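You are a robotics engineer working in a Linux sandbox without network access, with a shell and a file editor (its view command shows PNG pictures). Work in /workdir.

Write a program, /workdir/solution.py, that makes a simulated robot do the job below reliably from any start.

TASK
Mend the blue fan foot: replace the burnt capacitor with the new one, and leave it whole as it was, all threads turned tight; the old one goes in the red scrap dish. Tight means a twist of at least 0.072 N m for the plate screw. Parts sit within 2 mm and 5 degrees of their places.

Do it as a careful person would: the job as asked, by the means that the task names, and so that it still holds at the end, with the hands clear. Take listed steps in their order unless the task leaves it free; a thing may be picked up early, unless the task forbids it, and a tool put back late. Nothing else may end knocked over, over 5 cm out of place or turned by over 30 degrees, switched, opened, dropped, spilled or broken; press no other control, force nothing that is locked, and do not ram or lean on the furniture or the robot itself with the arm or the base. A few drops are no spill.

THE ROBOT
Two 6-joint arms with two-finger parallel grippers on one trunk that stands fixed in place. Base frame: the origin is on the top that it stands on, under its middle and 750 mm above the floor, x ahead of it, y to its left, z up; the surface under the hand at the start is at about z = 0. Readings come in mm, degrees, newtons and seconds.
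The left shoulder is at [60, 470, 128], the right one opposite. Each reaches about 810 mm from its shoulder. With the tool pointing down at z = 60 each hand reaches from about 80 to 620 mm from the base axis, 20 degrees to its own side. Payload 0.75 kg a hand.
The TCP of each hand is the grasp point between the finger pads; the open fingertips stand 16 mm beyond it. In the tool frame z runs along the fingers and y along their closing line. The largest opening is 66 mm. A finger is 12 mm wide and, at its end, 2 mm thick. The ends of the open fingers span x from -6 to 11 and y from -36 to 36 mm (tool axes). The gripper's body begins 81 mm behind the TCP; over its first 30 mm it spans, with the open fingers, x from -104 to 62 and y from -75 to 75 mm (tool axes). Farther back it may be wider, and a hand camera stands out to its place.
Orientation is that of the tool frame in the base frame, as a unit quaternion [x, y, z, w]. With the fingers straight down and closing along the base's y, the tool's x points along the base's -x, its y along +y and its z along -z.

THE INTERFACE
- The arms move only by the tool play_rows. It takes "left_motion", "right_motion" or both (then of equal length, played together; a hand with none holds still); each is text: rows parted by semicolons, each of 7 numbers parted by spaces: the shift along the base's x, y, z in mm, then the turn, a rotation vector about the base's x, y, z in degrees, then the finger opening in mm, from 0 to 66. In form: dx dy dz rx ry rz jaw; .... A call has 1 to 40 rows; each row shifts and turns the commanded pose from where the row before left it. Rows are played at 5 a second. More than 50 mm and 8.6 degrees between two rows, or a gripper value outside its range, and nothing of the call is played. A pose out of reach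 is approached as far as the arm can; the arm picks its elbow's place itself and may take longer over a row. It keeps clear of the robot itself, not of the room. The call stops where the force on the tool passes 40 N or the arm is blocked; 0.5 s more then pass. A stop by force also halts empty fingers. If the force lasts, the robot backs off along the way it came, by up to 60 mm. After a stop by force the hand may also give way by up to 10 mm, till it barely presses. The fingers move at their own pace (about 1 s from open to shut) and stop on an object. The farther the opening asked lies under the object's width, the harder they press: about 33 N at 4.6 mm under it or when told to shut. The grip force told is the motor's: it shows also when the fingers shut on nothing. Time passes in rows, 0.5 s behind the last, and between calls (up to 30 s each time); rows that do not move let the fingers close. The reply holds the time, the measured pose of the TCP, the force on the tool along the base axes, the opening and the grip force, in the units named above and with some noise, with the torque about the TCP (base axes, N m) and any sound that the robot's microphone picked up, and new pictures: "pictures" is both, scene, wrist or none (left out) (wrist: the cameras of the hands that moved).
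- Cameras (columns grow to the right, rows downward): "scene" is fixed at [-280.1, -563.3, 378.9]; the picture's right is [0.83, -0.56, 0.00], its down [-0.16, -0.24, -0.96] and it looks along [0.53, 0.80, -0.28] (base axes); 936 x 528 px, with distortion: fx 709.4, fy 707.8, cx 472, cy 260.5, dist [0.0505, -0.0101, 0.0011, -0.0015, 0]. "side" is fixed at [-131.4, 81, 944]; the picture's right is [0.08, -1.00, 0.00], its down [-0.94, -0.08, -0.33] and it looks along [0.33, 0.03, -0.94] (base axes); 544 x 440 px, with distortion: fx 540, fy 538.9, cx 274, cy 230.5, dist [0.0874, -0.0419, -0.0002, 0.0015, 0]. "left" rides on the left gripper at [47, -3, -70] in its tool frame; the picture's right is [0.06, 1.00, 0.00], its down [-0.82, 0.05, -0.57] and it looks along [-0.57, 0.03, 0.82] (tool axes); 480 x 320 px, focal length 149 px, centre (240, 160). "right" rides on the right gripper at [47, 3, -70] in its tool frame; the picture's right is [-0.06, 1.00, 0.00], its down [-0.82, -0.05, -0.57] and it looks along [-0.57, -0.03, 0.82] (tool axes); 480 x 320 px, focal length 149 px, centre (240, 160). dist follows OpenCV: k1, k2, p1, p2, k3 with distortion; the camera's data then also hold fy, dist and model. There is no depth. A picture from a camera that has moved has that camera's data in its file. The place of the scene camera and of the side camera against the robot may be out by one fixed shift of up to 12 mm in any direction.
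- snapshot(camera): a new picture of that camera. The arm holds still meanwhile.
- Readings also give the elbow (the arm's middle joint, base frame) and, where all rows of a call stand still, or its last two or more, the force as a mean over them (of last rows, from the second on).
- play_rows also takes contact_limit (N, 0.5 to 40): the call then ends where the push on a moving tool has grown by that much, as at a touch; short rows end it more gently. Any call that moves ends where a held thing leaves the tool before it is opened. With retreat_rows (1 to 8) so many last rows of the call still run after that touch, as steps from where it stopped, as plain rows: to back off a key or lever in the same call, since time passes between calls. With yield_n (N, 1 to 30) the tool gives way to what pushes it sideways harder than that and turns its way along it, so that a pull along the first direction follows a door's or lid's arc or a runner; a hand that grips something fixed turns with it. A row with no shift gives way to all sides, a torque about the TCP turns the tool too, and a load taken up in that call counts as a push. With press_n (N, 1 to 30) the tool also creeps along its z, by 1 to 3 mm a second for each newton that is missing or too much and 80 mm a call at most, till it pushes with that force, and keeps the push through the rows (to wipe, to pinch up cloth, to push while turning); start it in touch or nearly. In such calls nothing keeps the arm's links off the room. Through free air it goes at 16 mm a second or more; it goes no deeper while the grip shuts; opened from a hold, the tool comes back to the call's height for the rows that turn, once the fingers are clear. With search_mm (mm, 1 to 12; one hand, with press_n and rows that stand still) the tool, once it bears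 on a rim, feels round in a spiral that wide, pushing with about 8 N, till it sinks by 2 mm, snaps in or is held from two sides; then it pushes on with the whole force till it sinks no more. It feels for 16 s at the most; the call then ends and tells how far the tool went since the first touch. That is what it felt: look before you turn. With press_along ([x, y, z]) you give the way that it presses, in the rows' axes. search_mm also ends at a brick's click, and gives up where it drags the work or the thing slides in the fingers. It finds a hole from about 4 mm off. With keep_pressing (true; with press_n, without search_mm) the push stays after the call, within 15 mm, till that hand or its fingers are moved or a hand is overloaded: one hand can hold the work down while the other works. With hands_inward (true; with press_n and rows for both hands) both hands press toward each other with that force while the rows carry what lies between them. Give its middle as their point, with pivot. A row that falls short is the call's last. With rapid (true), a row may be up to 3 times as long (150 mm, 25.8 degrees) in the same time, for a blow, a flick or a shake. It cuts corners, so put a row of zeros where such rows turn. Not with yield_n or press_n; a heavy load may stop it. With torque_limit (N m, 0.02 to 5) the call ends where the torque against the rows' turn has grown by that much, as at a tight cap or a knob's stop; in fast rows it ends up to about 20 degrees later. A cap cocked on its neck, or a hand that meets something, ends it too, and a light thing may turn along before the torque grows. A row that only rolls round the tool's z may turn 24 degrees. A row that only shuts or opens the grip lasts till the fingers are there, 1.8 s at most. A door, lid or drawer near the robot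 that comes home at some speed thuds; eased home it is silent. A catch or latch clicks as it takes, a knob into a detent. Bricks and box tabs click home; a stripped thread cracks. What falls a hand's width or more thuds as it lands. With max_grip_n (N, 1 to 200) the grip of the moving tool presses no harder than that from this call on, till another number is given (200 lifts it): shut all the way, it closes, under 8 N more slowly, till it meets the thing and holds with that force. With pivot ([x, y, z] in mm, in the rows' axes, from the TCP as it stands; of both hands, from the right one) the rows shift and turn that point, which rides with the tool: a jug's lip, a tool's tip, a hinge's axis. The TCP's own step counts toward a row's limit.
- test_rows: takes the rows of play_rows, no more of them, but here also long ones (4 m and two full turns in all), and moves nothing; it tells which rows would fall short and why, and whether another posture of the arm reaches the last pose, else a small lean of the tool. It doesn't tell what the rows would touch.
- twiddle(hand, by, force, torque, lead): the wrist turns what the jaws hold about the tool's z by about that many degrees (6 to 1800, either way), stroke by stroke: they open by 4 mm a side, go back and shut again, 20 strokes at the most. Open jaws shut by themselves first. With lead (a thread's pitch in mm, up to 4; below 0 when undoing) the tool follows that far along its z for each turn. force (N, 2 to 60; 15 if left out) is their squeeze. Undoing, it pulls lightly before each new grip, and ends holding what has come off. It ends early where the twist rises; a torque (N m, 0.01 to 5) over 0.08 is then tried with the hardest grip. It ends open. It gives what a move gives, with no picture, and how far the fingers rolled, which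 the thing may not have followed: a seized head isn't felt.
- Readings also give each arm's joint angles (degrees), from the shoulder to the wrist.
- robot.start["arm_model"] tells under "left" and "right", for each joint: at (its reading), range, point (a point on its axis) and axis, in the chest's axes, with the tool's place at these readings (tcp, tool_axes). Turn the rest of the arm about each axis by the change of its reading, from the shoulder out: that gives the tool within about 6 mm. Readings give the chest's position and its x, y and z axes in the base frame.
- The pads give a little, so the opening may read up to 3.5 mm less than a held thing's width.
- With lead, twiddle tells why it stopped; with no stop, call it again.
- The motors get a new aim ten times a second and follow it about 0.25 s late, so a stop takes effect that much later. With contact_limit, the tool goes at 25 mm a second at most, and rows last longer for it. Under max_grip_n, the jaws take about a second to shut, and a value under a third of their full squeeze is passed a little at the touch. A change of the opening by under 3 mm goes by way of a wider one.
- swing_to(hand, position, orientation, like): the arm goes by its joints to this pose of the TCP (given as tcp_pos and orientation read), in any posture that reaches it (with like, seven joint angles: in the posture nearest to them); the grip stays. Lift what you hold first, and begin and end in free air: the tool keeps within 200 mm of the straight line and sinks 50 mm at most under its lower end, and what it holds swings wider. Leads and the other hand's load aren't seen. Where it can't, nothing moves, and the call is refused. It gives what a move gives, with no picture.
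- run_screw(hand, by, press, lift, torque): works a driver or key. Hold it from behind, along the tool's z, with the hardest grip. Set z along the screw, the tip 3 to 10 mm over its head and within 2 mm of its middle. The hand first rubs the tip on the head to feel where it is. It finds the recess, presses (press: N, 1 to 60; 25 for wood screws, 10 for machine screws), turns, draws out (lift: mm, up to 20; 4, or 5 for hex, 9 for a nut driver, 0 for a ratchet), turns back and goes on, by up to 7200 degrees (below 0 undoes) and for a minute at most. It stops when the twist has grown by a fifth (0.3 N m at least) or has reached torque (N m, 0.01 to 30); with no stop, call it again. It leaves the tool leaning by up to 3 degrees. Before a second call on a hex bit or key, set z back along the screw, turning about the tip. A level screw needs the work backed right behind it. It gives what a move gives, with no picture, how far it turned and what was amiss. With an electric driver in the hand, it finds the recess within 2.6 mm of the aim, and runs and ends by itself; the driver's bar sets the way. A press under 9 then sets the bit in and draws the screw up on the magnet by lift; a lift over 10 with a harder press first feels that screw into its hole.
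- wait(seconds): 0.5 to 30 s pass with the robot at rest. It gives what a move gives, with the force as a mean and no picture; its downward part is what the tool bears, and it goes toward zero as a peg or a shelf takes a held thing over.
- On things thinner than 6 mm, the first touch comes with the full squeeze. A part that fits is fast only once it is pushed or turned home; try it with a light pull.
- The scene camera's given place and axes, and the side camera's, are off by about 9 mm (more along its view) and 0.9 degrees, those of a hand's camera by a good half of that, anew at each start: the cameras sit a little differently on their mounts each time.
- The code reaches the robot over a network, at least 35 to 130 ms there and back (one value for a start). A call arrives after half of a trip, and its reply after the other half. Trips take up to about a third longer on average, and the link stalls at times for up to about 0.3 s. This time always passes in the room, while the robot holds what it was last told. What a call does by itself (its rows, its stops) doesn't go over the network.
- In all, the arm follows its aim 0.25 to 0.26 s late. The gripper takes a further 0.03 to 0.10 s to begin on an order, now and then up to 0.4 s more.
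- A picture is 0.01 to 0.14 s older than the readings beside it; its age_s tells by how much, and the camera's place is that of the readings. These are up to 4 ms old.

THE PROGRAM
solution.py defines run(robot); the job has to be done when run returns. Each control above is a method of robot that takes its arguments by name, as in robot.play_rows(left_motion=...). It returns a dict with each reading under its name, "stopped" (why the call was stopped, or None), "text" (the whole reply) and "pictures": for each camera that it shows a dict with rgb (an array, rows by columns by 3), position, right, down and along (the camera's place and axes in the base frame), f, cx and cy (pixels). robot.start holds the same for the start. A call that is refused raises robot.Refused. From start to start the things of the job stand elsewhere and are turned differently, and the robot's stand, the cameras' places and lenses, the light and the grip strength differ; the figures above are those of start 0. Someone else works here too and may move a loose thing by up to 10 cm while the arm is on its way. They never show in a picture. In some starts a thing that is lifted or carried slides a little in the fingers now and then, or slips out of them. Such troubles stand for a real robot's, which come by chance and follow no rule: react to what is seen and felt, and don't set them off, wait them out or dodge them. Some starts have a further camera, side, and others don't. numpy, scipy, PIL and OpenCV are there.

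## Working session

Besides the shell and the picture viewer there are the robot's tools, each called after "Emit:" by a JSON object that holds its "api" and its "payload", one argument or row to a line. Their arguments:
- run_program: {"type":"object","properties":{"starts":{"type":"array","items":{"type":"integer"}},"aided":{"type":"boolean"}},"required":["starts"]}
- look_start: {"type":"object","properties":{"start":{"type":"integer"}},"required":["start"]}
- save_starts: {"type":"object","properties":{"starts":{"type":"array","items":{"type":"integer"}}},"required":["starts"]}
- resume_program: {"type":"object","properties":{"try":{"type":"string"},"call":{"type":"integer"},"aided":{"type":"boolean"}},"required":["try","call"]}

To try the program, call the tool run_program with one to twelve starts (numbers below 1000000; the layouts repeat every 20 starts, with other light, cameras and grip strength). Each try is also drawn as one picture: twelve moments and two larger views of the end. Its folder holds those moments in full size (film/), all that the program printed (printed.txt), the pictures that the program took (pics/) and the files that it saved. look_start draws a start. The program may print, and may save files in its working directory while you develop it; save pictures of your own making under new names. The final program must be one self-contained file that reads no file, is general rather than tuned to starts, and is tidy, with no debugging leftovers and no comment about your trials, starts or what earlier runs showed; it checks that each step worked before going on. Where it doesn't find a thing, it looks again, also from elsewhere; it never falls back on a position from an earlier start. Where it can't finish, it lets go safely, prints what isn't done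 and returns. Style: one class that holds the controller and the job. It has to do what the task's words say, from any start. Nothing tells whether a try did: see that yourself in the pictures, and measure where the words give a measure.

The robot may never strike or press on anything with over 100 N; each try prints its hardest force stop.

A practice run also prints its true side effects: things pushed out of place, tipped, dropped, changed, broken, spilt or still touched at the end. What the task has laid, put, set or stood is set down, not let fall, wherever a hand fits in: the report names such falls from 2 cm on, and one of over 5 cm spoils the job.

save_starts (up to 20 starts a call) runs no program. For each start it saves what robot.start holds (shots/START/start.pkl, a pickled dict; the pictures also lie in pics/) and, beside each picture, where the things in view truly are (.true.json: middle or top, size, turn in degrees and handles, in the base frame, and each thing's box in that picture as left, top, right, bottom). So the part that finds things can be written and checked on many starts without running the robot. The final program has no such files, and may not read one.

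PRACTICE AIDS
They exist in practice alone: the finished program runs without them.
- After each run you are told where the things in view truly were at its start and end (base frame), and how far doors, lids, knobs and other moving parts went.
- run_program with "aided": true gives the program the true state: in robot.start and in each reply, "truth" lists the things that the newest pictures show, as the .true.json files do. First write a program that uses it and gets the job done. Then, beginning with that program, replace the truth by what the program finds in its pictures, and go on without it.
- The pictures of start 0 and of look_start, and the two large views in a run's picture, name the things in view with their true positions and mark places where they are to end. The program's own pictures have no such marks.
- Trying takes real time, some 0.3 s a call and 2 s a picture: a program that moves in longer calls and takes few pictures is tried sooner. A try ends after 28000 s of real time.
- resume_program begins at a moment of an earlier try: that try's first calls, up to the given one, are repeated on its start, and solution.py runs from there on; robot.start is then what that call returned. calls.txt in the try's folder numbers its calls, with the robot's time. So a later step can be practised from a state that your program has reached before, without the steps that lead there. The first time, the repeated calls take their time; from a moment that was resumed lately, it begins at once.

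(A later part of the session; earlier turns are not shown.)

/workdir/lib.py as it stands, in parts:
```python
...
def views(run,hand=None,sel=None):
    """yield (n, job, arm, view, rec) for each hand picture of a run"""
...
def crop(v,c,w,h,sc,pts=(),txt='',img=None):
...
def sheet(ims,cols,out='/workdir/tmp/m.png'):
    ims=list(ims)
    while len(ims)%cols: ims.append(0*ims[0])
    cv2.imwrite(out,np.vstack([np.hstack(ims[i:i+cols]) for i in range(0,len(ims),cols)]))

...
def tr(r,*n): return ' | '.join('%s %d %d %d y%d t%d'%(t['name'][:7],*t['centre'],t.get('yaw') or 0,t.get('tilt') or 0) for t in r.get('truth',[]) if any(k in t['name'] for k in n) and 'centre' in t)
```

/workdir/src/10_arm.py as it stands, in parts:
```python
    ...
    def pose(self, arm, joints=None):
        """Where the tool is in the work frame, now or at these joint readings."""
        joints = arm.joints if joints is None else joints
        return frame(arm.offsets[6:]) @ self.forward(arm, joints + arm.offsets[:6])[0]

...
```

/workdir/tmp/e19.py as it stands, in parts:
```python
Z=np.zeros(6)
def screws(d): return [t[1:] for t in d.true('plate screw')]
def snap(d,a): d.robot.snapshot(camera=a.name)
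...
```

```bash
cd /workdir && for s in 260 261 262 263; do echo == $s; grep -E "PROBE|seat|FAIL|level|weight|rim|load|rest" runs/036_start$s/dbg.txt | sed -E 's/plate s [0-9-]+ [0-9-]+ ([0-9]+) y[0-9-]+ /\1/g; s/blue fa [0-9-]+ [0-9-]+ ([0-9]+) y[0-9-]+ /F\1/g' | cut -c1-200; done
```

```text
== 260
#54 level 64.207237786396 None bottom  187 -33 55 y-89 t0
weight [-0.40  4.70 -2.80] F30t0
#189 rim 0.57192516
#191 load 0.74 [ 1.50  0.13 -0.12 -0.12 -0.04  0.07]
rest plate 0.85 [-96.17 231.17  15.20   0.13  -0.03  -0.30]
#236 load 0.72 [ 0.07 -0.03 -1.06  0.06  0.07 -0.01]
#238 load 0.70 [ 0.13 -0.01  0.11  0.04  0.15 -0.01]
PROBE (2.5, 0) [ 2.13 -0.34 56.84] 55t6 | 55t0 | 59t47 | 55t7 | F30t0
PROBE 2.5 [-0.68  1.18 52.98] 52t0 | 52t0 | 55t48 | 52t0 | F30t0
PROBE 4.5 [ 0.38  1.46 53.66] 52t0 | 52t0 | 56t48 | 52t0 | F30t0
PROBE (0, -2.5) [ 0.39 -2.02 56.07] 54t1 | 54t1 | 58t47 | 52t1 | F31t1
PROBE 2.5 [ 0.30 -2.38 55.54] 54t1 | 54t1 | 57t47 | 52t1 | F31t1
PROBE 4.5 [-0.63 -1.92 55.53] 52t0 | 53t0 | 58t47 | 52t0 | F30t0
PROBE (-2.5, 0) [-1.77  0.73 56.37] 52t1 | 55t1 | 59t49 | 55t1 | F32t1
PROBE 2.5 [-1.51  0.90 55.75] 52t0 | 53t0 | 58t48 | 53t0 | F31t0
PROBE 4.5 [-1.51  0.73 55.97] 52t0 | 53t0 | 58t48 | 53t0 | F31t0
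PROBE (0, 2.5) [-0.08  2.40 57.52] 52t2 | 53t2 | 61t49 | 56t2 | F32t2
PROBE 2.5 [ 1.51  2.83 59.76] 54t3 | 54t3 | 64t49 | 59t3 | F35t3
PROBE 4.5 [ 1.54  2.37 59.44] 54t3 | 53t3 | 65t49 | 58t3 | F34t3
seat [ 0.00 -0.15 59.66] 54t7 | 54t7 | 67t65 | 67t7 | F39t7
seat [-0.20 -0.97 59.61] 54t7 | 54t7 | 68t65 | 67t7 | F39t7
seat [-0.47  0.51 59.26] 54t7 | 54t7 | 67t65 | 67t7 | F39t7
seat [-0.44  0.46 59.18] 54t7 | 54t7 | 67t65 | 67t7 | F39t7
seat [ 0.40 -0.09 58.92] 54t7 | 54t7 | 67t65 | 67t7 | F39t7
#321 level 73.49271829633804 64.207237786396 bottom  187 -33 63 y-88 t7
FAIL inspect:739 < put_plate_back:930 < main:1290 RuntimeError: the fan foot isn't seen in its place
== 261
#53 level 66.58945018879555 None bottom  186 -40 55 y-89 t0
weight [-0.80  4.20 -2.60] F30t0
#190 rim 0.58207774
#192 load 0.77 [-1.25 -0.01  0.66  0.01  0.20 -0.04]
rest plate 0.86 [-96.46 230.64  15.48   0.21   0.18  -0.14]
#236 load 0.74 [ 0.06  0.03 -0.24 -0.03  0.62  0.01]
#238 load 0.71 [ 0.16  0.04  0.03 -0.05 -0.08  0.02]
PROBE (2.5, 0) [ 2.91  0.51 57.16] 54t2 | 54t1 | 55t5 | 55t6 | F30t0
PROBE 2.5 [ 0.89  1.09 53.19] 52t0 | 52t0 | 52t0 | 52t0 | F30t0
PROBE 4.5 [ 0.39  0.95 52.98] 52t0 | 52t0 | 52t0 | 52t0 | F30t0
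PROBE (0, -2.5) [ 0.25 -2.30 57.33] 55t1 | 56t1 | 52t1 | 53t1 | F32t1
PROBE 2.5 [-0.02 -2.76 57.61] 57t2 | 57t2 | 53t2 | 53t2 | F33t2
PROBE 4.5 [-0.67 -1.32 55.77] 53t1 | 53t1 | 52t1 | 52t1 | F31t1
PROBE (-2.5, 0) [-0.61  0.96 57.48] 53t1 | 53t1 | 55t1 | 55t1 | F32t1
PROBE 2.5 [-1.43  0.84 57.46] 52t1 | 53t1 | 55t1 | 55t1 | F32t1
PROBE 4.5 [-2.05  0.66 58.94] 54t1 | 56t1 | 54t1 | 57t1 | F33t1
PROBE (0, 2.5) [ 0.07  2.36 57.38] 52t1 | 53t1 | 55t1 | 56t1 | F32t1
PROBE 2.5 [ 0.30  2.73 57.61] 52t1 | 52t1 | 55t1 | 55t1 | F32t1
PROBE 4.5 [ 1.02  2.88 57.70] 52t2 | 52t2 | 55t2 | 55t2 | F32t2
seat [ 2.27  0.40 61.37] 63t7 | 54t7 | 72t7 | 63t7 | F41t7
seat [ 1.06  0.21 61.17] 63t7 | 54t7 | 72t7 | 63t7 | F41t7
seat [ 0.84  0.14 60.80] 63t7 | 54t7 | 72t7 | 63t7 | F41t7
seat [ 0.80 -0.01 60.81] 63t7 | 54t7 | 72t7 | 63t7 | F41t7
seat [ 0.65 -0.07 60.67] 63t7 | 54t7 | 72t7 | 63t7 | F41t7
#320 level 79.50129009223056 66.58945018879555 bottom  186 -40 66 y-88 t7
FAIL inspect:739 < put_plate_back:930 < main:1290 RuntimeError: the fan foot isn't seen in its place
== 262
#54 level 65.19589335781339 None bottom  187 -36 55 y-89 t0
weight [-1.70  4.40 -3.30] F30t0
#190 rim 0.59335405
#192 load 0.67 [-0.63 -0.08 -0.49  0.11 -0.45 -0.04]
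rest plate 0.92 [ 97.62 231.04  15.51   0.08  -0.20  -0.32]
#236 load 0.75 [ 0.61 -0.10 -0.91  0.15 -0.07 -0.03]
#238 load 0.71 [-0.01 -0.05  0.27  0.08  0.56 -0.04]
PROBE (2.5, 0) [ 1.57  0.58 56.23] 53t3 | 53t0 | 53t0 | 53t0 | F30t0
PROBE 2.5 [ 1.12  1.71 52.36] 52t0 | 52t0 | 52t0 | 52t0 | F30t0
PROBE 4.5 [ 1.17 -0.10 51.81] 52t0 | 52t0 | 52t0 | 52t0 | F30t0
PROBE (0, -2.5) [ 0.82 -2.00 56.37] 54t1 | 54t1 | 52t1 | 53t1 | F32t1
PROBE 2.5 [-1.03 -2.34 56.22] 55t1 | 55t1 | 52t1 | 52t1 | F32t1
PROBE 4.5 [-1.56 -1.84 55.83] 53t0 | 53t0 | 52t0 | 52t0 | F31t0
PROBE (-2.5, 0) [-2.20  0.10 57.13] 52t1 | 53t1 | 54t1 | 55t1 | F32t1
PROBE 2.5 [-2.88  0.97 57.63] 53t1 | 54t1 | 53t1 | 55t1 | F32t1
PROBE 4.5 [-2.40 -0.75 57.90] 53t1 | 55t1 | 53t1 | 55t1 | F32t1
PROBE (0, 2.5) [-0.95  1.35 65.01] 64t5 | 70t5 | 57t5 | 64t5 | F42t5
PROBE 2.5 [ 1.03  2.80 64.29] 65t3 | 69t3 | 61t3 | 65t3 | F43t3
PROBE 4.5 [ 1.83  3.69 63.61] 65t2 | 69t2 | 62t2 | 65t2 | F44t2
seat [-0.69  0.14 57.32] 54t5 | 64t5 | 54t5 | 64t5 | F37t5
seat [-0.63  0.08 57.12] 54t6 | 64t6 | 54t6 | 64t6 | F37t6
seat [-0.58  0.12 56.79] 54t6 | 64t6 | 54t6 | 64t6 | F37t6
seat [-0.57  0.11 56.51] 54t6 | 64t6 | 54t6 | 64t6 | F37t6
seat [-0.32  0.14 56.38] 54t6 | 64t6 | 54t6 | 64t6 | F37t6
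#329 level 74.40682279798585 65.19589335781339 bottom  186 -37 62 y-89 t6
FAIL inspect:739 < put_plate_back:930 < main:1290 RuntimeError: the fan foot isn't seen in its place
== 263
#55 level 64.79904280911416 None bottom  186 -31 55 y-89 t0
weight [-1.40  3.60 -3.00] F30t0
#189 rim 0.45075658
#191 load 0.79 [ 0.64  0.06  1.40 -0.04 -0.12  0.03]
rest plate 0.79 [ 95.92 231.98  16.32   0.00  -0.29   0.10]
#233 load 0.75 [ 1.35 -0.10 -0.50  0.14  0.19 -0.06]
#235 load 0.74 [-0.55 -0.03  0.07  0.07  0.29 -0.05]
PROBE (2.5, 0) [ 1.84 -0.03 57.13] 55t8 | 55t10 | 55t9 | 55t13 | F30t0
PROBE 2.5 [-0.83  1.65 54.28] 52t0 | 52t0 | 52t0 | 52t0 | F30t0
PROBE 4.5 [-0.67  0.67 52.68] 52t0 | 52t0 | 52t0 | 52t0 | F30t0
PROBE (0, -2.5) [ 0.80 -1.92 57.03] 54t1 | 54t1 | 53t1 | 53t1 | F32t1
PROBE 2.5 [-0.89 -1.25 56.19] 53t1 | 53t1 | 52t1 | 53t1 | F31t1
PROBE 4.5 [-0.90 -0.70 55.99] 52t0 | 52t0 | 52t0 | 52t0 | F30t0
PROBE (-2.5, 0) [-0.54  0.05 57.42] 52t1 | 53t1 | 54t1 | 54t1 | F31t1
PROBE 2.5 [-1.18  0.62 56.45] 52t0 | 52t0 | 52t0 | 52t0 | F30t0
PROBE 4.5 [-1.28  0.11 56.78] 52t0 | 52t0 | 52t0 | 52t0 | F30t0
PROBE (0, 2.5) [ 0.08  2.39 57.22] 52t1 | 52t1 | 53t1 | 53t1 | F31t1
PROBE 2.5 [ 0.17  2.27 57.14] 52t0 | 52t0 | 52t0 | 52t0 | F30t0
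PROBE 4.5 [ 1.07  2.04 57.90] 52t0 | 52t0 | 52t0 | 52t0 | F30t0
seat [ 1.07  0.35 60.77] 54t5 | 54t5 | 64t5 | 64t5 | F37t5
seat [ 0.62 -3.07 61.07] 54t6 | 54t6 | 64t6 | 64t6 | F37t6
seat [-1.06 -2.87 61.11] 54t5 | 54t5 | 64t5 | 64t5 | F37t5
seat [-1.13 -1.64 60.82] 54t6 | 54t6 | 64t6 | 64t6 | F37t6
seat [-1.76  2.33 53.29] 52t0 | 52t0 | 52t0 | 52t0 | F30t0
#329 level 65.09970325607699 64.79904280911416 bottom  184 -26 55 y-89 t0
```

```bash
cd /workdir && for s in 264 265 268 269 273 274 277 279; do echo == $s; (grep -E "PROBE" runs/036_start$s/dbg.txt | head -4;  grep -E "FAIL|weight|rim" runs/036_start$s/dbg.txt) | sed -E 's/plate s [0-9-]+ [0-9-]+ ([0-9]+) y[0-9-]+ /\1/g; s/blue fa [0-9-]+ [0-9-]+ ([0-9]+) y[0-9-]+ /F\1/g' | cut -c1-200; done; tail -12 runs/036_start265/dbg.txt | cut -c1-400;  tail -12 runs/036_start273/dbg.txt | cut -c1-400
```

```text
== 264
PROBE (2.5, 0) [ 2.54  0.40 55.68] 55t11 | 55t10 | 55t3 | 55t5 | F30t0
PROBE 2.5 [-1.25  0.94 52.35] 52t0 | 52t0 | 52t0 | 52t0 | F30t0
PROBE 4.5 [-1.38 -0.18 53.47] 52t0 | 52t0 | 52t0 | 52t0 | F30t0
PROBE (0, -2.5) [-0.99 -2.53 56.05] 52t0 | 53t0 | 53t0 | 54t0 | F31t0
weight [-3.10  4.60 -4.70] F37t4
weight [-0.80  0.60 -3.10] F30t0
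#291 rim 0.59218657
FAIL inspect:739 < put_plate_back:930 < main:1290 RuntimeError: the fan foot isn't seen in its place
== 265
weight [-0.30  4.40 -3.10] F30t0
#187 rim 0.6712427
FAIL require:42 < play:383 < follow:405 < move:416 < move:1265 < carry:420 < take_plate_off:904 < main:1290 RuntimeError: stopped in row 1 (left hand): the held thing left the tool; the commanded pose
== 268
PROBE (2.5, 0) [ 2.59 -0.16 57.51] 55t7 | 55t5 | 55t4 | 55t1 | F30t0
PROBE 2.5 [-1.47  1.08 54.62] 52t0 | 52t0 | 52t0 | 54t17 | F30t0
PROBE 4.5 [-0.80 -0.07 54.40] 52t0 | 52t0 | 52t0 | 52t0 | F30t0
PROBE (0, -2.5) [ 0.07 -2.11 56.82] 53t0 | 54t0 | 53t0 | 54t0 | F32t0
weight [-0.70  1.80 -2.00] F30t0
#195 rim 0.5845834
== 269
PROBE (2.5, 0) [ 0.75  0.96 54.86] 52t0 | 52t0 | 52t0 | 52t0 | F30t0
PROBE 2.5 [ 2.08 -0.05 54.58] 52t0 | 52t0 | 52t0 | 52t0 | F30t0
PROBE 4.5 [ 1.44  1.17 55.12] 52t0 | 52t0 | 52t0 | 52t0 | F30t0
PROBE (0, -2.5) [ 0.20 -2.56 56.34] 52t1 | 54t1 | 52t1 | 54t1 | F31t1
weight [-0.30  3.50 -2.70] F30t0
#203 rim 0.54479086
FAIL inspect:739 < put_plate_back:930 < main:1290 RuntimeError: the fan foot isn't seen in its place
== 273
FAIL require:42 < play:383 < creep:475 < steer:484 < lift_plate:860 < take_plate_off:893 < main:1290 RuntimeError: stopped in row 2 (left hand): the held thing left the tool; the commanded pose is now
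== 274
PROBE (2.5, 0) [ 2.16 -0.03 56.38] 54t1 | 53t0 | 55t10 | 55t8 | F30t0
PROBE 2.5 [-0.07  0.65 53.72] 52t0 | 52t0 | 52t0 | 52t0 | F30t0
PROBE 4.5 [ 0.78  1.19 53.32] 52t0 | 52t0 | 52t0 | 52t0 | F30t0
PROBE (0, -2.5) [ 0.04 -2.40 55.74] 53t0 | 53t0 | 52t0 | 52t0 | F31t0
weight [ 0.10  4.90 -3.50] F30t0
#194 rim 0.36956647
== 277
PROBE (2.5, 0) [ 2.31 -0.27 57.54] 55t6 | 55t8 | 55t0 | 55t2 | F30t0
PROBE 2.5 [ 0.34  0.65 54.66] 52t0 | 52t0 | 52t0 | 52t0 | F30t0
PROBE 4.5 [ 0.42  0.64 54.69] 52t0 | 52t0 | 52t0 | 52t0 | F30t0
PROBE (0, -2.5) [ 0.13 -2.35 56.43] 53t1 | 55t1 | 52t1 | 54t1 | F32t1
weight [-0.70  4.40 -3.10] F30t0
#204 rim 0.50811934
FAIL inspect:739 < put_plate_back:930 < main:1290 RuntimeError: the fan foot isn't seen in its place
== 279
PROBE (2.5, 0) [ 2.26  1.54 56.40] 55t7 | 55t5 | 55t0 | 55t0 | F30t0
PROBE 2.5 [-0.86  0.88 54.00] 52t0 | 52t0 | 52t0 | 53t32 | F30t0
PROBE 4.5 [-0.42  1.11 54.70] 52t0 | 52t0 | 52t0 | 52t0 | F30t0
PROBE (0, -2.5) [-0.01 -2.33 57.29] 53t0 | 54t0 | 54t0 | 55t0 | F32t0
weight [-1.70  4.80 -2.70] F30t0
#187 rim 0.4047584
FAIL inspect:739 < put_plate_back:930 < main:1290 RuntimeError: the fan foot isn't seen in its place
#108 look right 0.90 [-0.06  1.01  0.19 -0.21  0.04  0.00]
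#110 look right 0.99 [-0.54 -0.15  0.13 -0.15 -0.17  0.04]
#112 look right 0.99 [ 0.02 -0.40 -0.21  0.13  0.01 -0.07]
#118 look right 0.99 [ 0.10 -0.31  0.19  0.10 -0.03  0.05]
#140 look right 0.99 [0.14 0.28 0.06 0.06 0.01 0.68]
#162 DONE undo_screws 509.6 bottom  186 -38 55 y-90 t0 | new cap 320 -15 13 y-86 t0 | plate s 130 16 52 y61 t0 | plate s 240 17 52 y14 t0 | plate s 131 -93 52 y30 t0 | plate s 241 -93 52 y18 t0 | blue fa 185 -38 30 y-89 t0
#167 look left 0.90 [1.57 0.61 0.25 0.07 0.00 0.56]
weight [-0.30  4.40 -3.10] blue fa 186 -37 30 y-90 t0
#187 rim 0.6712427
  ! 188 play_rows ['stopped in row 1 (left hand): the held thing left the tool; the commanded pose is now the measured one']
FAIL require:42 < play:383 < follow:405 < move:416 < move:1265 < carry:420 < take_plate_off:904 < main:1290 RuntimeError: stopped in row 1 (left hand): the held thing left the tool; the commanded pose is now the measured one
    bottom  167 -38 57 y-89 t2 | new cap 320 -15 13 y-86 t0 | plate s 110 16 59 y59 t0 | plate s 220 17 48 y19 t2 | plate s 114 -94 52 y13 t2 | plate s 223 -92 48 y19 t2 | blue fa 186 -37 30 y-90 t0 | cross s 260 -242 112 y157 t88
#83 look left 0.90 [-0.66 -0.78  0.10 -0.01  0.06 -0.76]
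#113 look right 0.96 [-0.36  0.35  0.24 -0.10  0.04  0.20]
#115 look right 0.89 [-0.24  0.99  0.24 -0.20 -0.04  0.04]
#117 look right 0.93 [-1.24 -1.48  0.02 -0.11 -0.38 -0.05]
#119 look right 0.95 [ 0.23 -0.04  0.09  0.02  0.11  0.04]
#125 look right 0.98 [ 0.20 -0.08 -0.10 -0.03  0.10  0.03]
#147 look right 0.95 [-0.07  1.10  0.14  0.09  0.07  1.02]
#169 DONE undo_screws 531.1 bottom  185 -34 55 y-88 t0 | new cap 142 95 21 y-57 t0 | plate s 128 19 52 y57 t0 | plate s 237 24 52 y34 t0 | plate s 132 -91 52 y-6 t0 | plate s 242 -86 52 y61 t0 | blue fa 185 -34 30 y-88 t0
#174 look left 0.89 [ 0.43 -0.17  0.18  0.04 -0.04 -0.42]
  ! 190 play_rows ['stopped in row 2 (left hand): the held thing left the tool; the commanded pose is now the measured one']
FAIL require:42 < play:383 < creep:475 < steer:484 < lift_plate:860 < take_plate_off:893 < main:1290 RuntimeError: stopped in row 2 (left hand): the held thing left the tool; the commanded pose is now the measured one
    bottom  185 -33 55 y-88 t0 | new cap 142 95 21 y-57 t0 | plate s 127 20 52 y57 t0 | plate s 237 24 52 y34 t0 | plate s 132 -90 52 y-6 t0 | plate s 242 -86 52 y61 t0 | blue fa 184 -33 30 y-88 t0 | cross s 259 -237 112 y162 t88
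```

```bash
cd /workdir && cat lib.py | head -80; for r in runs/03[345]_start2{25,45,13,53}; do [ -d $r ] && echo $r && grep -E "DONE|FAIL|!" $r/dbg.txt | cut -c1-170; done
```

```text
import pickle,sys,numpy as np,glob,os
sys.path.insert(0,'/workdir')
from core import *
np.set_printoptions(precision=2, suppress=True, linewidth=220, floatmode='fixed')
class Fake:
    def __init__(s,start): s.start=start
    def snapshot(s,camera): return s.rep
def views(run,hand=None,sel=None):
    """yield (n, job, arm, view, rec) for each hand picture of a run"""
    L=pickle.load(open(f'/workdir/runs/{run}/log.pkl','rb'))
    F=Fake(L[0]); j=FanFootRepair(F)
    for r in L[1:]:
        for nm in ('left','right'):
            if nm in r.get('pictures',{}) and hand in (None,nm) and 'state' in r and (sel is None or r['n'] in sel):
                j.__dict__.update(pickle.loads(r['state'])); F.rep=r; a=getattr(j,nm)
                v=j.picture(a); v.rgb=r['pictures'][nm]['rgb']
                yield r['n'],j,a,v,r
def crop(v,c,w,h,sc,pts=(),txt='',img=None):
    x0,y0=int(c[0])-w//2,int(c[1])-h//2
    im=v.rgb[...,::-1] if img is None else np.clip(img,0,255).astype(np.uint8)
    if im.ndim==2: im=np.dstack([im]*3)
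    im=cv2.copyMakeBorder(im,300,300,300,300,0)[y0+300:y0+300+h,x0+300:x0+300+w]
    im=cv2.resize(im,None,fx=sc,fy=sc,interpolation=cv2.INTER_CUBIC)
    for k,P in enumerate(pts):
        for p in np.reshape(P,(-1,2)):
            cv2.circle(im,tuple(np.int32(np.clip(((p-[x0,y0])+.5)*sc*16,-1e6,1e6))),18,[(0,255,0),(0,0,255),(255,255,0),(255,0,255)][k%4],-1,cv2.LINE_AA,4)
    cv2.putText(im,str(txt),(2,12),0,.42,(0,255,255))
    return im
def sheet(ims,cols,out='/workdir/tmp/m.png'):
    ims=list(ims)
    while len(ims)%cols: ims.append(0*ims[0])
    cv2.imwrite(out,np.vstack([np.hstack(ims[i:i+cols]) for i in range(0,len(ims),cols)]))

def plan(v,cam,c,half,res,z,img=None):
    """top view: image right = -y, up = +x"""
    x,y=np.mgrid[half:-half:-res,half:-half:-res]
    px=project(v,cam,np.stack([x+c[0],y+c[1],np.full(x.shape,float(z))],-1)).astype(np.float32)
    im=np.ascontiguousarray(v.rgb[...,::-1]) if img is None else np.clip(img,0,255).astype(np.uint8)
    im=cv2.remap(im,px[...,0],px[...,1],cv2.INTER_CUBIC)
    return im if im.ndim==3 else np.dstack([im]*3)
def mark(im,c,half,res,pts,col=(0,255,0)):
    for p in np.reshape(pts,(-1,np.shape(pts)[-1])):
        cv2.circle(im,(int((half-(p[1]-c[1]))/res*16),int((half-(p[0]-c[0]))/res*16)),14,col,-1,cv2.LINE_AA,4)
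    return im
def circ(c,r,n=24):
    a=np.arange(n)*2*np.pi/n
    return np.array(c,float)+r*np.c_[np.cos(a),np.sin(a),0*a][:,:len(c)]
def state(run,n):
    L=pickle.load(open(f'/workdir/runs/{run}/log.pkl','rb'))
    return SimpleNamespace(**pickle.loads([r for r in L if r.get('n')==n][0]['state']))
def trace(run,hand,n0,n1):
    L=pickle.load(open(f'/workdir/runs/{run}/log.pkl','rb')); j=FanFootRepair(Fake(L[0]))
    for r in L[1:]:
        if n0<=r['n']<=n1 and 't' in r and 'state' in r:
            yield r,j,pickle.loads(r['state'])[hand]
def sil(v,P,parts): return project(v,v.camera,place(P,silhouette(v,P,parts)[0]))
def pr(P): return np.r_[P[:3,3],Rotation.from_matrix(P[:3,:3]).as_euler('xyz',degrees=True)]
def tr(r,*n): return ' | '.join('%s %d %d %d y%d t%d'%(t['name'][:7],*t['centre'],t.get('yaw') or 0,t.get('tilt') or 0) for t in r.get('truth',[]) if any(k in t['name'] for k in n) and 'centre' in t)
runs/034_start225
#42 DONE get_ready 62.8 bottom  186 -40 55 y-89 t0 | new cap 320 -15 13 y-86 t0 | plate s 130 14 47 y-89 t0 | plate s 240 16 47 y-89 t0 | plate s 132 -96 47 y-89 t0 | pla
#204 DONE undo_screws 556.3 bottom  184 -48 55 y-89 t0 | new cap 320 -15 13 y-86 t0 | plate s 128 6 52 y4 t0 | plate s 238 8 52 y-51 t0 | plate s 130 -104 52 y-18 t0 | pl
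#249 DONE take_plate_off 617.3 bottom  81 180 20 y-89 t0 | new cap 320 -15 13 y-86 t0 | plate s 25 233 12 y4 t0 | plate s 135 236 12 y-56 t0 | plate s 29 124 12 y-15 t0 |
  ! 269 play_rows ['heard: pop']
#275 DONE pull_old_capacitor 664.0 bottom  81 180 20 y-89 t0 | new cap 320 -15 13 y-86 t0 | plate s 25 233 12 y4 t0 | plate s 135 236 12 y-56 t0 | plate s 29 124 12 y-15 
#291 DONE scrap_old_capacitor 683.8 bottom  81 180 20 y-89 t0 | new cap 320 -15 13 y-86 t0 | plate s 25 233 12 y4 t0 | plate s 135 236 12 y-56 t0 | plate s 29 124 12 y-15
FAIL pick_capacitor:1019 < fit_new_capacitor:1022 < main:1224 RuntimeError: the new capacitor isn't found
runs/035_start245
#41 DONE get_ready 60.7 bottom  187 -39 55 y-89 t0 | new cap 320 -15 13 y-86 t0 | plate s 131 15 47 y-89 t0 | plate s 241 17 47 y-89 t0 | plate s 133 -95 47 y-89 t0 | pla
FAIL pinch_screw:817 < spin_screws:832 < undo_screws:1174 < main:1260 RuntimeError: a screw's head can't be gripped
runs/033_start213
#44 DONE get_ready 68.6 bottom  185 -36 55 y-89 t0 | new cap 143 94 21 y-57 t0 | plate s 129 17 47 y-89 t0 | plate s 239 20 47 y-89 t0 | plate s 132 -93 47 y-89 t0 | plat
#191 DONE undo_screws 509.8 bottom  190 -45 55 y-91 t0 | new cap 152 87 21 y-59 t0 | plate s 136 11 52 y-176 t0 | plate s 245 10 52 y-145 t0 | plate s 135 -100 52 y155 t0
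  ! 220 play_rows ['stopped in row 6 (left hand): the force on the tool passed its limit at 49 N (the readings are from after the stop); the commanded pose is now the mea
runs/034_start213
#44 DONE get_ready 67.8 bottom  186 -36 55 y-89 t0 | new cap 144 94 21 y-57 t0 | plate s 130 18 47 y-89 t0 | plate s 240 20 47 y-89 t0 | plate s 132 -92 47 y-89 t0 | plat
  ! 164 play_rows ['stopped in row 27 (right hand): the held thing left the tool; the commanded pose is now the measured one']
FAIL require:43 < play:380 < spin_screws:817 < undo_screws:1146 < main:1224 RuntimeError: the right arm was stopped: stopped in row 27 (right hand): the held thing left t
runs/035_start253
#46 DONE get_ready 74.4 bottom  186 -34 55 y-89 t0 | new cap 143 95 21 y-57 t0 | plate s 129 19 47 y-89 t0 | plate s 239 22 47 y-89 t0 | plate s 132 -91 47 y-89 t0 | plat
#167 DONE undo_screws 531.1 bottom  185 -35 55 y-89 t0 | new cap 143 94 21 y-57 t0 | plate s 129 18 52 y-159 t0 | plate s 238 20 52 y40 t0 | plate s 131 -92 52 y16 t0 | p
#210 DONE take_plate_off 589.9 bottom  81 194 20 y-89 t0 | new cap 143 94 21 y-57 t0 | plate s 25 246 12 y-158 t0 | plate s 135 250 12 y49 t0 | plate s 27 138 12 y30 t0 |
  ! 230 play_rows ['heard: pop']
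#236 DONE pull_old_capacitor 638.2 bottom  81 194 20 y-89 t0 | new cap 143 94 21 y-57 t0 | burnt c 183 -34 77 y-89 t1 | blue fa 185 -35 30 y-88 t0
#254 DONE scrap_old_capacitor 662.6 bottom  81 194 20 y-89 t0 | new cap 143 94 21 y-57 t0 | plate s 136 141 15 y39 t19 | burnt c 249 154 25 y-89 t0 | blue fa 185 -35 30 y
FAIL pick_capacitor:1047 < fit_new_capacitor:1050 < main:1260 RuntimeError: the new capacitor isn't found
```

```bash
cd /workdir && cat > tmp/x.py <<'E'
from lib import *
import pickle
for s,a in ((265,176),(273,180)):
    L=pickle.load(open(f'runs/036_start{s}/log.pkl','rb'))
    for r in L:
        if r.get('n',0)>=a:
            c=r['call']
            tr_=[(t['name'][:7],t['centre'],t.get('tilt')) for t in r.get('truth') or [] if 'bottom' in t['name']]
            print(r['n'],c[0],r.get('t'),r.get('left_tcp_pos'),r.get('left_force'),r.get('left_opening'),r.get('left_gripper_force'),r.get('heard'),r.get('stopped'),tr_)
E
./py tmp/x.py
```

```text
176 play_rows 532.1 [174.5, -53.9, 67.8] [0.0, -3.2, 4.0] 13.8 33.2 None None [('bottom ', [186.0, -38.0, 55.0], 0)]
177 play_rows 533.1 [174.6, -52.7, 68.1] [-1.9, 4.2, -2.6] 13.8 32.4 None None [('bottom ', [185.0, -36.0, 55.0], 0)]
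178 play_rows 534.1 [174.7, -52.5, 70.1] [-1.5, 5.2, -2.8] 13.8 33.2 None None [('bottom ', [185.0, -36.0, 57.0], 0)]
179 play_rows 535.1 [174.5, -52.9, 72.1] [-1.6, 5.2, -2.8] 13.8 33.3 None None [('bottom ', [185.0, -36.0, 59.0], 1)]
180 play_rows 536.1 [174.7, -53.7, 74.6] [-1.3, 5.8, -3.5] 13.8 32.9 None None [('bottom ', [186.0, -37.0, 62.0], 1)]
181 play_rows 537.1 [174.8, -54.0, 77.1] [-0.7, 5.9, -4.0] 13.8 33.2 None None [('bottom ', [186.0, -38.0, 64.0], 1)]
182 play_rows 538.1 [174.9, -54.1, 81.1] [-1.4, 4.9, -1.9] 13.8 33.4 None None [('bottom ', [186.0, -38.0, 68.0], 1)]
183 play_rows 539.1 [174.9, -54.6, 84.3] [-1.3, 5.5, -2.8] 13.8 32.6 None None [('bottom ', [186.0, -38.0, 71.0], 1)]
184 play_rows 540.1 [174.6, -54.3, 85.0] [-0.8, 3.8, -3.5] 13.8 33.2 None None [('bottom ', [186.0, -38.0, 72.0], 1)]
185 play_rows 541.0 [174.6, -54.4, 85.1] [-0.3, 4.4, -3.1] 13.8 32.9 None None [('bottom ', [186.0, -38.0, 72.0], 1)]
186 play_rows 543.2 [152.5, -55.3, 83.4] [1.2, -5.6, 0.6] 0.0 25.8 None None [('bottom ', [167.0, -38.0, 57.0], 2)]
187 snapshot None None None None None None None [('bottom ', [167.0, -38.0, 57.0], 2)]
188 play_rows 544.1 [152.2, -53.4, 81.3] [-1.4, 4.2, -0.6] 0.0 25.6 None stopped in row 1 (left hand): the held thing left the tool; the commanded pose is now the measured one [('bottom ', [167.0, -38.0, 57.0], 2)]
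189 snapshot None None None None None None None [('bottom ', [167.0, -38.0, 57.0], 2)]
190 snapshot None None None None None None None [('bottom ', [167.0, -38.0, 57.0], 2)]
191 snapshot None None None None None None None [('bottom ', [167.0, -38.0, 57.0], 2)]
180 play_rows 550.2 [184.0, -39.2, 71.4] [-0.5, -1.1, 0.9] 34.1 0.0 None None [('bottom ', [185.0, -34.0, 55.0], 0)]
181 play_rows 551.2 [184.4, -39.5, 69.3] [-0.1, -1.7, 0.4] 34.1 0.0 None None [('bottom ', [185.0, -34.0, 55.0], 0)]
182 play_rows 552.2 [184.0, -38.0, 66.4] [0.7, -3.4, 1.1] 34.1 0.0 None None [('bottom ', [185.0, -34.0, 55.0], 0)]
183 play_rows 553.6 [184.2, -37.9, 66.3] [0.8, -1.4, 1.4] 13.8 29.9 None None [('bottom ', [185.0, -34.0, 55.0], 0)]
184 play_rows 554.6 [183.7, -36.7, 66.9] [-0.8, 3.3, -3.4] 13.8 30.1 None None [('bottom ', [185.0, -32.0, 55.0], 0)]
185 play_rows 555.6 [183.6, -36.8, 69.3] [-1.4, 5.9, -2.6] 13.8 29.7 None None [('bottom ', [184.0, -32.0, 58.0], 0)]
186 play_rows 556.6 [183.6, -36.8, 71.2] [-0.5, 5.6, -2.4] 13.8 30.1 None None [('bottom ', [185.0, -32.0, 60.0], 1)]
187 play_rows 557.6 [184.0, -38.4, 73.2] [-2.0, 6.2, -2.3] 13.8 30.1 None None [('bottom ', [185.0, -34.0, 62.0], 0)]
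188 play_rows 558.6 [183.9, -37.5, 74.2] [-2.0, 4.6, -2.4] 13.8 30.2 None None [('bottom ', [185.0, -33.0, 63.0], 1)]
189 play_rows 559.6 [184.3, -39.1, 77.9] [-1.2, 3.7, -0.7] 0.0 23.3 None None [('bottom ', [185.0, -33.0, 55.0], 0)]
190 play_rows 560.5 [184.9, -40.5, 79.6] [0.4, -3.5, 1.0] 0.0 23.9 None stopped in row 2 (left hand): the held thing left the tool; the commanded pose is now the measured one [('bottom ', [185.0, -33.0, 55.0], 0)]
191 snapshot None None None None None None None [('bottom ', [185.0, -33.0, 55.0], 0)]
192 snapshot None None None None None None None [('bottom ', [185.0, -33.0, 55.0], 0)]
193 snapshot None None None None None None None [('bottom ', [185.0, -33.0, 55.0], 0)]
```

```bash
cd /workdir && cat > tmp/x.py <<'E'
from lib import *
import pickle
for s,a,b in ((260,186,250),):
    L=pickle.load(open(f'runs/036_start{s}/log.pkl','rb')); last=None
    for r in L:
        if a<=r.get('n',0)<=b:
            t=tr(r,'bottom','plate screw')
            if t!=last: print(r['n'],r['call'][0][:4],t.replace('plate s','s'))
            last=t
E
./py tmp/x.py
```

```text
186 play bottom  186 -33 73 y-88 t0 | s 130 19 65 y47 t0 | s 240 22 66 y31 t0 | s 134 -91 65 y24 t0 | s 244 -88 65 y47 t0
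188 play bottom  166 -32 66 y-89 t1 | s 110 21 59 y46 t1 | s 220 24 59 y30 t1 | s 112 -89 59 y28 t20 | s 223 -87 57 y46 t1
190 play bottom  84 198 78 y-89 t0 | s 27 252 71 y45 t0 | s 138 255 71 y83 t0 | s 28 144 76 y56 t48 | s 140 143 71 y46 t0
192 play bottom  82 197 41 y-89 t0 | s 25 252 34 y44 t0 | s 137 253 34 y82 t0 | s 25 143 39 y56 t48 | s 138 142 34 y46 t0
193 play bottom  83 196 38 y-89 t1 | s 27 251 30 y45 t1 | s 138 253 30 y82 t1 | s 27 142 36 y56 t48 | s 140 141 31 y46 t1
194 play bottom  83 196 35 y-89 t1 | s 26 250 27 y45 t1 | s 137 252 27 y82 t1 | s 27 142 33 y56 t48 | s 139 141 28 y46 t1
195 play bottom  82 195 32 y-89 t1 | s 25 250 24 y45 t1 | s 137 252 24 y82 t1 | s 26 141 31 y56 t48 | s 139 140 26 y46 t1
196 play bottom  82 195 30 y-89 t1 | s 26 249 22 y45 t1 | s 137 251 22 y82 t1 | s 26 141 29 y56 t48 | s 139 140 24 y46 t1
197 play bottom  82 195 27 y-89 t1 | s 26 250 19 y45 t1 | s 137 252 19 y82 t1 | s 26 141 26 y56 t48 | s 139 140 21 y46 t1
198 play bottom  82 195 24 y-89 t1 | s 26 250 16 y45 t1 | s 137 252 16 y82 t1 | s 26 141 23 y56 t48 | s 139 140 18 y46 t1
199 play bottom  82 195 24 y-89 t1 | s 26 250 16 y45 t1 | s 137 252 16 y82 t1 | s 26 141 22 y56 t48 | s 139 140 18 y46 t1
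200 play bottom  82 197 22 y-89 t1 | s 26 251 14 y45 t1 | s 137 253 14 y82 t1 | s 26 143 20 y56 t48 | s 139 142 15 y46 t1
201 play bottom  82 197 20 y-89 t0 | s 25 252 13 y45 t0 | s 137 254 13 y83 t0 | s 26 143 18 y56 t48 | s 138 144 15 y44 t20
202 play bottom  82 196 20 y-89 t0 | s 25 250 12 y45 t0 | s 137 253 13 y83 t0 | s 26 142 18 y56 t48 | s 138 143 15 y45 t13
203 play bottom  82 195 20 y-89 t0 | s 25 250 12 y45 t0 | s 136 252 13 y83 t0 | s 26 141 18 y56 t48 | s 137 143 15 y45 t12
204 play bottom  82 195 20 y-89 t0 | s 25 249 12 y45 t0 | s 136 251 12 y83 t0 | s 26 141 17 y56 t48 | s 137 142 15 y44 t15
205 play bottom  82 195 20 y-89 t0 | s 25 249 12 y45 t0 | s 136 252 12 y83 t0 | s 26 141 17 y56 t48 | s 137 141 15 y44 t15
207 play bottom  83 195 20 y-88 t0 | s 26 249 12 y45 t0 | s 137 251 12 y83 t0 | s 27 140 17 y56 t48 | s 139 142 15 y43 t0
225 play bottom  82 195 20 y-88 t0 | s 26 249 12 y45 t0 | s 137 251 12 y83 t0 | s 27 140 17 y56 t47 | s 139 142 15 y43 t0
226 play bottom  80 198 20 y-88 t1 | s 24 252 14 y45 t1 | s 135 255 13 y83 t1 | s 25 144 18 y56 t47 | s 136 145 15 y45 t30
227 play bottom  82 196 23 y-88 t1 | s 25 250 16 y45 t1 | s 136 253 16 y83 t1 | s 26 142 20 y56 t47 | s 138 142 15 y44 t2
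228 play bottom  82 196 25 y-89 t1 | s 26 250 19 y45 t1 | s 137 253 18 y83 t1 | s 27 141 22 y56 t47 | s 139 142 16 y44 t1
229 play bottom  82 195 27 y-89 t1 | s 26 249 21 y45 t1 | s 137 252 20 y83 t1 | s 27 141 24 y56 t46 | s 139 141 18 y44 t1
230 play bottom  83 195 29 y-89 t1 | s 27 249 23 y45 t1 | s 138 252 23 y83 t1 | s 27 141 26 y56 t46 | s 139 141 20 y44 t1
231 play bottom  83 194 32 y-89 t1 | s 27 248 26 y45 t1 | s 138 251 26 y83 t1 | s 27 139 29 y56 t46 | s 139 140 23 y44 t1
232 play bottom  83 194 35 y-89 t1 | s 26 249 29 y45 t1 | s 138 251 29 y83 t1 | s 27 140 32 y56 t46 | s 139 141 26 y44 t1
233 play bottom  83 195 38 y-89 t1 | s 26 249 32 y45 t1 | s 137 252 32 y83 t1 | s 27 141 35 y56 t46 | s 139 141 29 y44 t1
234 play bottom  82 195 38 y-89 t1 | s 26 249 32 y45 t1 | s 137 251 32 y83 t1 | s 27 140 35 y56 t46 | s 139 141 29 y44 t1
235 play bottom  82 197 78 y-89 t2 | s 26 251 72 y45 t2 | s 137 253 72 y82 t2 | s 27 143 74 y56 t46 | s 138 143 68 y44 t2
236 snap bottom  82 197 78 y-89 t2 | s 26 251 73 y45 t2 | s 137 254 72 y82 t2 | s 27 143 74 y56 t46 | s 138 143 68 y44 t2
237 play bottom  187 -30 74 y-88 t1 | s 130 24 68 y45 t1 | s 241 27 67 y83 t1 | s 132 -85 72 y57 t47 | s 243 -83 65 y45 t1
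240 play bottom  188 -34 72 y-88 t1 | s 131 20 66 y45 t1 | s 242 24 65 y83 t1 | s 132 -88 70 y56 t47 | s 244 -87 64 y45 t1
241 play bottom  188 -34 72 y-88 t1 | s 131 20 65 y45 t1 | s 242 23 65 y83 t1 | s 133 -89 70 y56 t47 | s 245 -87 64 y45 t1
242 play bottom  188 -33 69 y-88 t1 | s 131 21 62 y45 t1 | s 242 24 62 y83 t1 | s 132 -88 66 y56 t47 | s 244 -86 60 y45 t1
243 play bottom  189 -32 66 y-88 t1 | s 132 22 60 y45 t1 | s 243 25 59 y83 t1 | s 134 -87 64 y57 t47 | s 246 -85 58 y45 t1
244 play bottom  189 -32 65 y-88 t1 | s 132 22 59 y45 t1 | s 243 25 58 y83 t1 | s 134 -87 63 y56 t47 | s 246 -85 57 y45 t1
245 play bottom  189 -33 64 y-88 t1 | s 132 21 58 y45 t1 | s 243 25 57 y83 t1 | s 134 -87 62 y56 t47 | s 246 -86 56 y45 t1
246 play bottom  189 -33 64 y-88 t1 | s 132 21 57 y45 t1 | s 244 24 56 y83 t1 | s 134 -88 62 y56 t47 | s 246 -86 56 y45 t1
247 play bottom  189 -33 64 y-88 t0 | s 132 21 57 y45 t0 | s 243 24 56 y83 t0 | s 134 -88 61 y56 t47 | s 246 -86 55 y45 t0
248 play bottom  189 -34 63 y-88 t0 | s 132 20 56 y45 t0 | s 243 24 55 y83 t0 | s 134 -88 61 y56 t47 | s 246 -87 55 y45 t1
249 play bottom  189 -33 61 y-88 t0 | s 131 20 55 y46 t6 | s 243 24 55 y83 t0 | s 134 -88 59 y56 t47 | s 245 -86 55 y45 t7
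250 play bottom  186 -32 57 y-88 t0 | s 130 21 52 y12 t0 | s 240 24 52 y78 t0 | s 131 -86 55 y56 t48 | s 243 -86 52 y34 t0
```

```bash
cd /workdir && for r in runs/036_start2*; do grep -B1 -A2 -E "left \[-22.00" $r/moves.txt | head -4 | cut -c1-150; echo; done | head -50
```

```text
#171 left [ 0.00 -3.30 83.00] [ 1.12  1.36 -2.59  0.60  0.12  0.22] [ 0.03 -0.93 -0.45] [-0.80  2.90 -0.90]
#188 left [-22.00  -3.30  89.00] [ 1.29  0.28 -9.95  1.00  0.19 -0.14] [ 0.10 -1.23 -0.34] [ 1.10 -5.00 -2.00]
#190 left [-97.00 228.70  89.00] [ 1.26  1.02  2.88 -0.19 -0.02 -0.09] [ 0.23 -0.94 -0.34] [-0.10 -1.50 -1.50]
#192 left [-97.10 227.19  53.88] [-0.61  1.48  0.69  0.02 -0.09 -0.50] [ 0.15 -0.78 -0.45] [-0.40 -0.20 -2.40]

#172 left [ 0.00 -3.30 83.00] [ 2.41  0.03 -0.85 -0.06  0.01  0.35] [-0.02 -0.98 -0.65] [ 0.50 -2.70  0.00]
#189 left [-22.00  -3.30  89.00] [ 1.81  0.02 -9.28  0.77  0.14 -0.19] [ 0.08 -1.28 -0.60] [ 1.60 -5.70 -3.00]
#191 left [-97.00 228.70  89.00] [-0.43 -0.02  2.32 -0.48 -0.01 -0.27] [ 0.04 -1.01 -0.63] [ 0.30 -2.10 -2.20]
#193 left [-97.00 229.99  54.66] [ 0.89 -0.24  1.19 -0.35 -0.03  0.14] [ 0.12 -0.86 -0.67] [ 0.50  1.10 -1.90]

#172 left [ 0.00 -3.30 83.00] [ 0.64 -0.85 -1.95 -0.15 -0.04 -0.17] [-0.08 -0.98 -0.80] [ 0.90 -1.20  0.30]
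#189 left [-22.00  -3.30  89.00] [ 0.88  1.26 -8.13  0.91  0.11 -0.25] [-0.03 -1.28 -0.87] [-0.20 -0.80 -2.90]
#191 left [ 97.00 228.70  89.00] [ 1.45 -0.43  3.15 -0.37 -0.33 -0.01] [ 0.03 -1.11 -0.76] [-0.10  0.10 -2.50]
#193 left [ 97.06 229.25  53.49] [-0.10 -1.28  2.20 -0.29 -0.28 -0.07] [-0.05 -0.96 -0.72] [-1.00  1.30 -2.30]

#173 left [ 0.00 -3.30 83.00] [ 0.54 -1.52 -1.67 -0.04 -0.01  0.04] [-0.07 -1.00 -0.59] [ 0.90 -2.90  0.60]
#188 left [-22.00  -3.30  89.00] [ 0.64  2.03 -7.80  0.99  0.04  0.05] [-0.03 -1.30 -0.77] [-0.40 -0.20 -4.10]
#190 left [ 97.00 228.70  89.00] [ 0.95 -1.97  3.21 -0.42 -0.26 -0.12] [-0.06 -1.20 -0.55] [ 0.40 -0.20 -1.90]
#192 left [ 96.95 228.03  55.39] [-1.19  0.54  2.25 -0.18 -0.09 -0.04] [-0.10 -0.93 -0.65] [-1.20  1.20 -2.30]

#274 left [ 0.00 -3.30 83.00] [ 0.14 -0.50 -0.25  0.24  0.03 -0.17] [ 0.00 -1.08 -0.45] [-2.10  2.70 -0.70]
#290 left [-22.00  -3.30  89.00] [-0.12  0.02 -8.99  0.79  0.04 -0.18] [-0.03 -1.38 -0.45] [ 1.50 -5.50 -1.70]
#292 left [-97.00 228.70  89.00] [ 0.34 -0.92  2.60 -0.41 -0.11 -0.04] [-0.03 -1.21 -0.36] [ 0.10 -1.60 -1.80]
#294 left [-97.04 231.50  54.16] [ 0.80  0.44  1.43 -0.26 -0.03 -0.01] [ 0.05 -1.01 -0.42] [ 0.30 -0.10 -2.10]

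#169 left [ 0.00 -3.30 83.00] [ 0.79 -1.00 -1.34 -0.19 -0.14 -0.02] [ 0.06 -1.04 -0.65] [ 0.40 -1.60  1.40]
#186 left [-22.00  -3.30  89.00] [ 0.71 -0.74 -4.97  0.23 -0.09 -0.45] [ 0.07 -1.32 -0.64] [ 1.20 -5.60  0.60]

#176 left [ 0.00 -3.30 83.00] [ 0.20 -0.49 -0.40  0.08  0.09  0.06] [-0.07 -1.16 -0.41] [ 1.40 -2.70  1.00]
#194 left [-22.00  -3.30  89.00] [ 0.32  0.95 -8.10  0.83  0.17 -0.09] [-0.04 -1.46 -0.49] [ 0.30 -2.80 -3.00]
#196 left [-97.00 228.70  89.00] [ 0.91 -0.41  3.77 -0.91 -0.01 -0.32] [ 0.08 -1.16 -0.53] [ 0.90 -0.20 -1.70]
#198 left [-97.00 229.71  54.62] [-1.33 -0.06  0.44 -0.22 -0.10 -0.34] [-0.09 -1.05 -0.60] [-0.10  0.10 -1.90]

#185 left [ 0.00 -3.30 83.00] [ 1.68  0.11  1.37  0.05 -0.04  0.32] [-0.04 -0.82 -0.72] [-1.30  5.80 -1.10]
#202 left [-22.00  -3.30  89.00] [  1.23   0.61 -10.21   1.10   0.06   0.29] [ 0.01 -1.12 -0.64] [ 1.50 -3.50 -3.00]
#204 left [-97.00 228.70  89.00] [-0.72 -0.44  2.12 -0.46 -0.10 -0.25] [-0.09 -0.91 -0.64] [ 0.40 -0.80 -2.10]
#206 left [-96.92 229.23  54.59] [ 1.62 -0.80  1.58 -0.43  0.00  0.27] [ 0.08 -0.76 -0.63] [-0.70 -1.40 -2.50]


#176 left [ 0.00 -3.30 83.00] [ 0.44 -0.45 -1.89  0.06 -0.06 -0.03] [ 0.06 -1.12 -0.60] [ 0.30 -0.40 -1.20]
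#193 left [-22.00  -3.30  89.00] [-1.18  2.31 -8.80  1.09  0.19  0.01] [ 0.02 -1.42 -0.87] [ 0.10  0.50 -2.70]
#195 left [-97.00 228.70  89.00] [ 0.61 -3.83  5.31 -1.10 -0.17  0.08] [ 0.02 -1.16 -0.57] [ 0.00 -1.80 -1.30]
#197 left [-97.03 229.66  54.97] [ 1.11  0.56  1.42 -0.35  0.06  0.14] [ 0.17 -0.92 -0.67] [ 1.00 -1.70 -3.00]

#186 left [ 0.00 -3.30 83.00] [ 0.16  1.04 -1.86  0.37  0.10 -0.01] [-0.18 -1.13 -0.49] [ 0.40 -1.00  0.00]
#203 left [-22.00  -3.30  89.00] [ 0.25  0.01 -7.29  0.60  0.10 -0.00] [-0.17 -1.43 -0.50] [-0.40 -3.90 -1.80]
#205 left [-97.00 228.70  89.00] [ 0.53 -0.32  3.13 -0.80 -0.26 -0.10] [-0.20 -1.13 -0.57] [-0.40 -0.90 -1.90]
#207 left [-96.99 230.86  53.10] [ 1.70  0.01  1.69 -0.19  0.04  0.42] [-0.01 -0.97 -0.56] [-0.90  0.50 -2.30]

#170 left [ 0.00 -3.30 83.00] [-1.42  0.90 -1.27  0.34  0.04 -0.28] [ 0.09 -1.19 -0.39] [ 0.20 -3.60  0.70]
```

```bash
cd /workdir && grep -E "DONE|dish|load|scout|spot|above" runs/035_start255/dbg.txt | cut -c1-90; cat > tmp/x.py <<'E'
from lib import *
ims=[]
for n,j,a,v,r in views('035_start255'):
    if 165<n<330: print(n,a.name,j.pose(a)[:3,3],a.opening)
E
./py tmp/x.py
```

```text
#42 DONE get_ready 62.1 bottom  185 -35 55 y-89 t0 | new cap 242 -156 21 y-43 t0 | plate s
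#162 DONE undo_screws 502.9 bottom  185 -34 55 y-89 t0 | new cap 242 -156 21 y-43 t0 | pla
#191 load 0.92 [-0.94  0.02  1.37 -0.04  0.34  0.00]
#208 DONE take_plate_off 562.7 bottom  85 195 20 y-89 t0 | new cap 242 -156 21 y-43 t0 | p
#234 DONE pull_old_capacitor 609.2 bottom  85 195 20 y-89 t0 | new cap 242 -156 21 y-43 t0
#236 dish 24 1.0
#252 DONE scrap_old_capacitor 631.5 bottom  85 195 20 y-89 t0 | new cap 242 -156 21 y-43 t
#254 spot 0.8 [ 75.02 119.30  20.50   0.00   0.00  18.00]
#256 spot 1.8 [204.50  55.50  12.50   0.00   0.00   0.00]
#260 spot 4.0 [  54.55 -124.54   20.50    0.00    0.00  135.00]
#264 spot 5.2 [  56.58 -122.46   20.50    0.00    0.00  135.00]
#266 spot 4.5 [  57.48 -123.06   20.50    0.00    0.00  135.00]
#268 spot 1.2 [  57.28 -120.72   20.50    0.00    0.00  153.00]
#270 spot 2.4 [  54.25 -125.45   20.50    0.00    0.00  135.00]
#274 spot 5.6 [  55.89 -123.26   20.50    0.00    0.00  135.00]
#276 spot 5.1 [  57.33 -123.00   20.50    0.00    0.00  135.00]
#280 spot 0.0 False
#282 spot 0.0 False
#284 spot 1.9 [188.96 116.21  12.50   0.00   0.00  81.00]
#288 spot 3.9 [  54.55 -124.54   20.50    0.00    0.00  135.00]
#292 spot 5.6 [  56.48 -122.76   20.50    0.00    0.00  135.00]
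#294 spot 5.1 [  57.35 -123.12   20.50    0.00    0.00  135.00]
#308 load 0.95 [-0.95  0.00  0.89  0.00 -1.13  0.00]
above [-0.29 -0.17 45.03] new cap 185 -35 47 y-89 t0 | blue fa 185 -34 30 y-88 t0
#330 DONE fit_new_capacitor 750.1 bottom  85 195 20 y-89 t0 | new cap 185 -34 32 y-89 t0 |
#358 load 0.88 [-0.73  0.11 -0.61 -0.11 -0.06  0.02]
#360 load 0.86 [-0.12  0.01  0.08  0.00  0.22 -0.04]
#464 DONE put_plate_back 906.4 bottom  185 -34 55 y-89 t0 | new cap 185 -34 32 y-88 t0 | p
#553 DONE run_screws_in 1271.3 bottom  183 -35 55 y-89 t0 | new cap 183 -34 32 y-89 t0 | p
#683 DONE tighten_screws 1459.6 bottom  183 -34 54 y-90 t0 | new cap 184 -34 32 y-89 t0 | 
#710 DONE tidy_up 1504.2 bottom  183 32 54 y-90 t0 | new cap 183 33 32 y-90 t0 | plate s 1
166 left [ -0.57 150.43 248.20] 66.0
168 left [  1.79  21.60 117.96] 66.0
189 left [-29.87  -3.46  81.13] 13.6
191 left [-97.46 227.56  92.44] 13.6
210 left [  0.15  21.34 119.28] 66.0
215 right [  0.93 -18.71 118.19] 66.0
236 left [ 32.55 156.59 102.20] 13.8
254 left [ 40.16 130.64 253.28] 65.8
256 left [110.49  31.29 167.84] 65.8
260 right [  10.04 -149.76  253.04] 66.0
264 right [  53.38 -120.32  107.08] 66.0
266 right [  52.71 -121.21   71.30] 66.0
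268 right [ 99.41 -59.90 167.56] 66.0
270 right [ -20.57 -241.11  258.27] 66.0
274 right [  52.54 -121.00  106.09] 66.0
276 right [  52.17 -121.57   70.93] 66.0
280 left [ 60.57 229.74 253.43] 65.8
282 left [ 40.47 131.92 254.09] 65.8
284 left [111.11  32.25 165.98] 65.8
288 right [   9.44 -150.24  252.51] 66.0
292 right [  53.15 -121.31  106.60] 66.0
294 right [  52.35 -121.82   71.01] 66.0
307 right [ -0.31 -18.57 118.28] 13.8
308 right [ -0.31 -18.57 118.28] 13.8
310 right [-1.06  1.28 98.92] 13.8
```

```bash
cd /workdir && cat > tmp/x.py <<'E'
from lib import *
ims=[]
for n,j,a,v,r in views('035_start255',sel=(189,210,236,254)):
    ims.append(crop(v,(240,160),480,320,1.6,txt=n))
sheet(ims,2)
E
./py tmp/x.py
```

```text
(no output)
```

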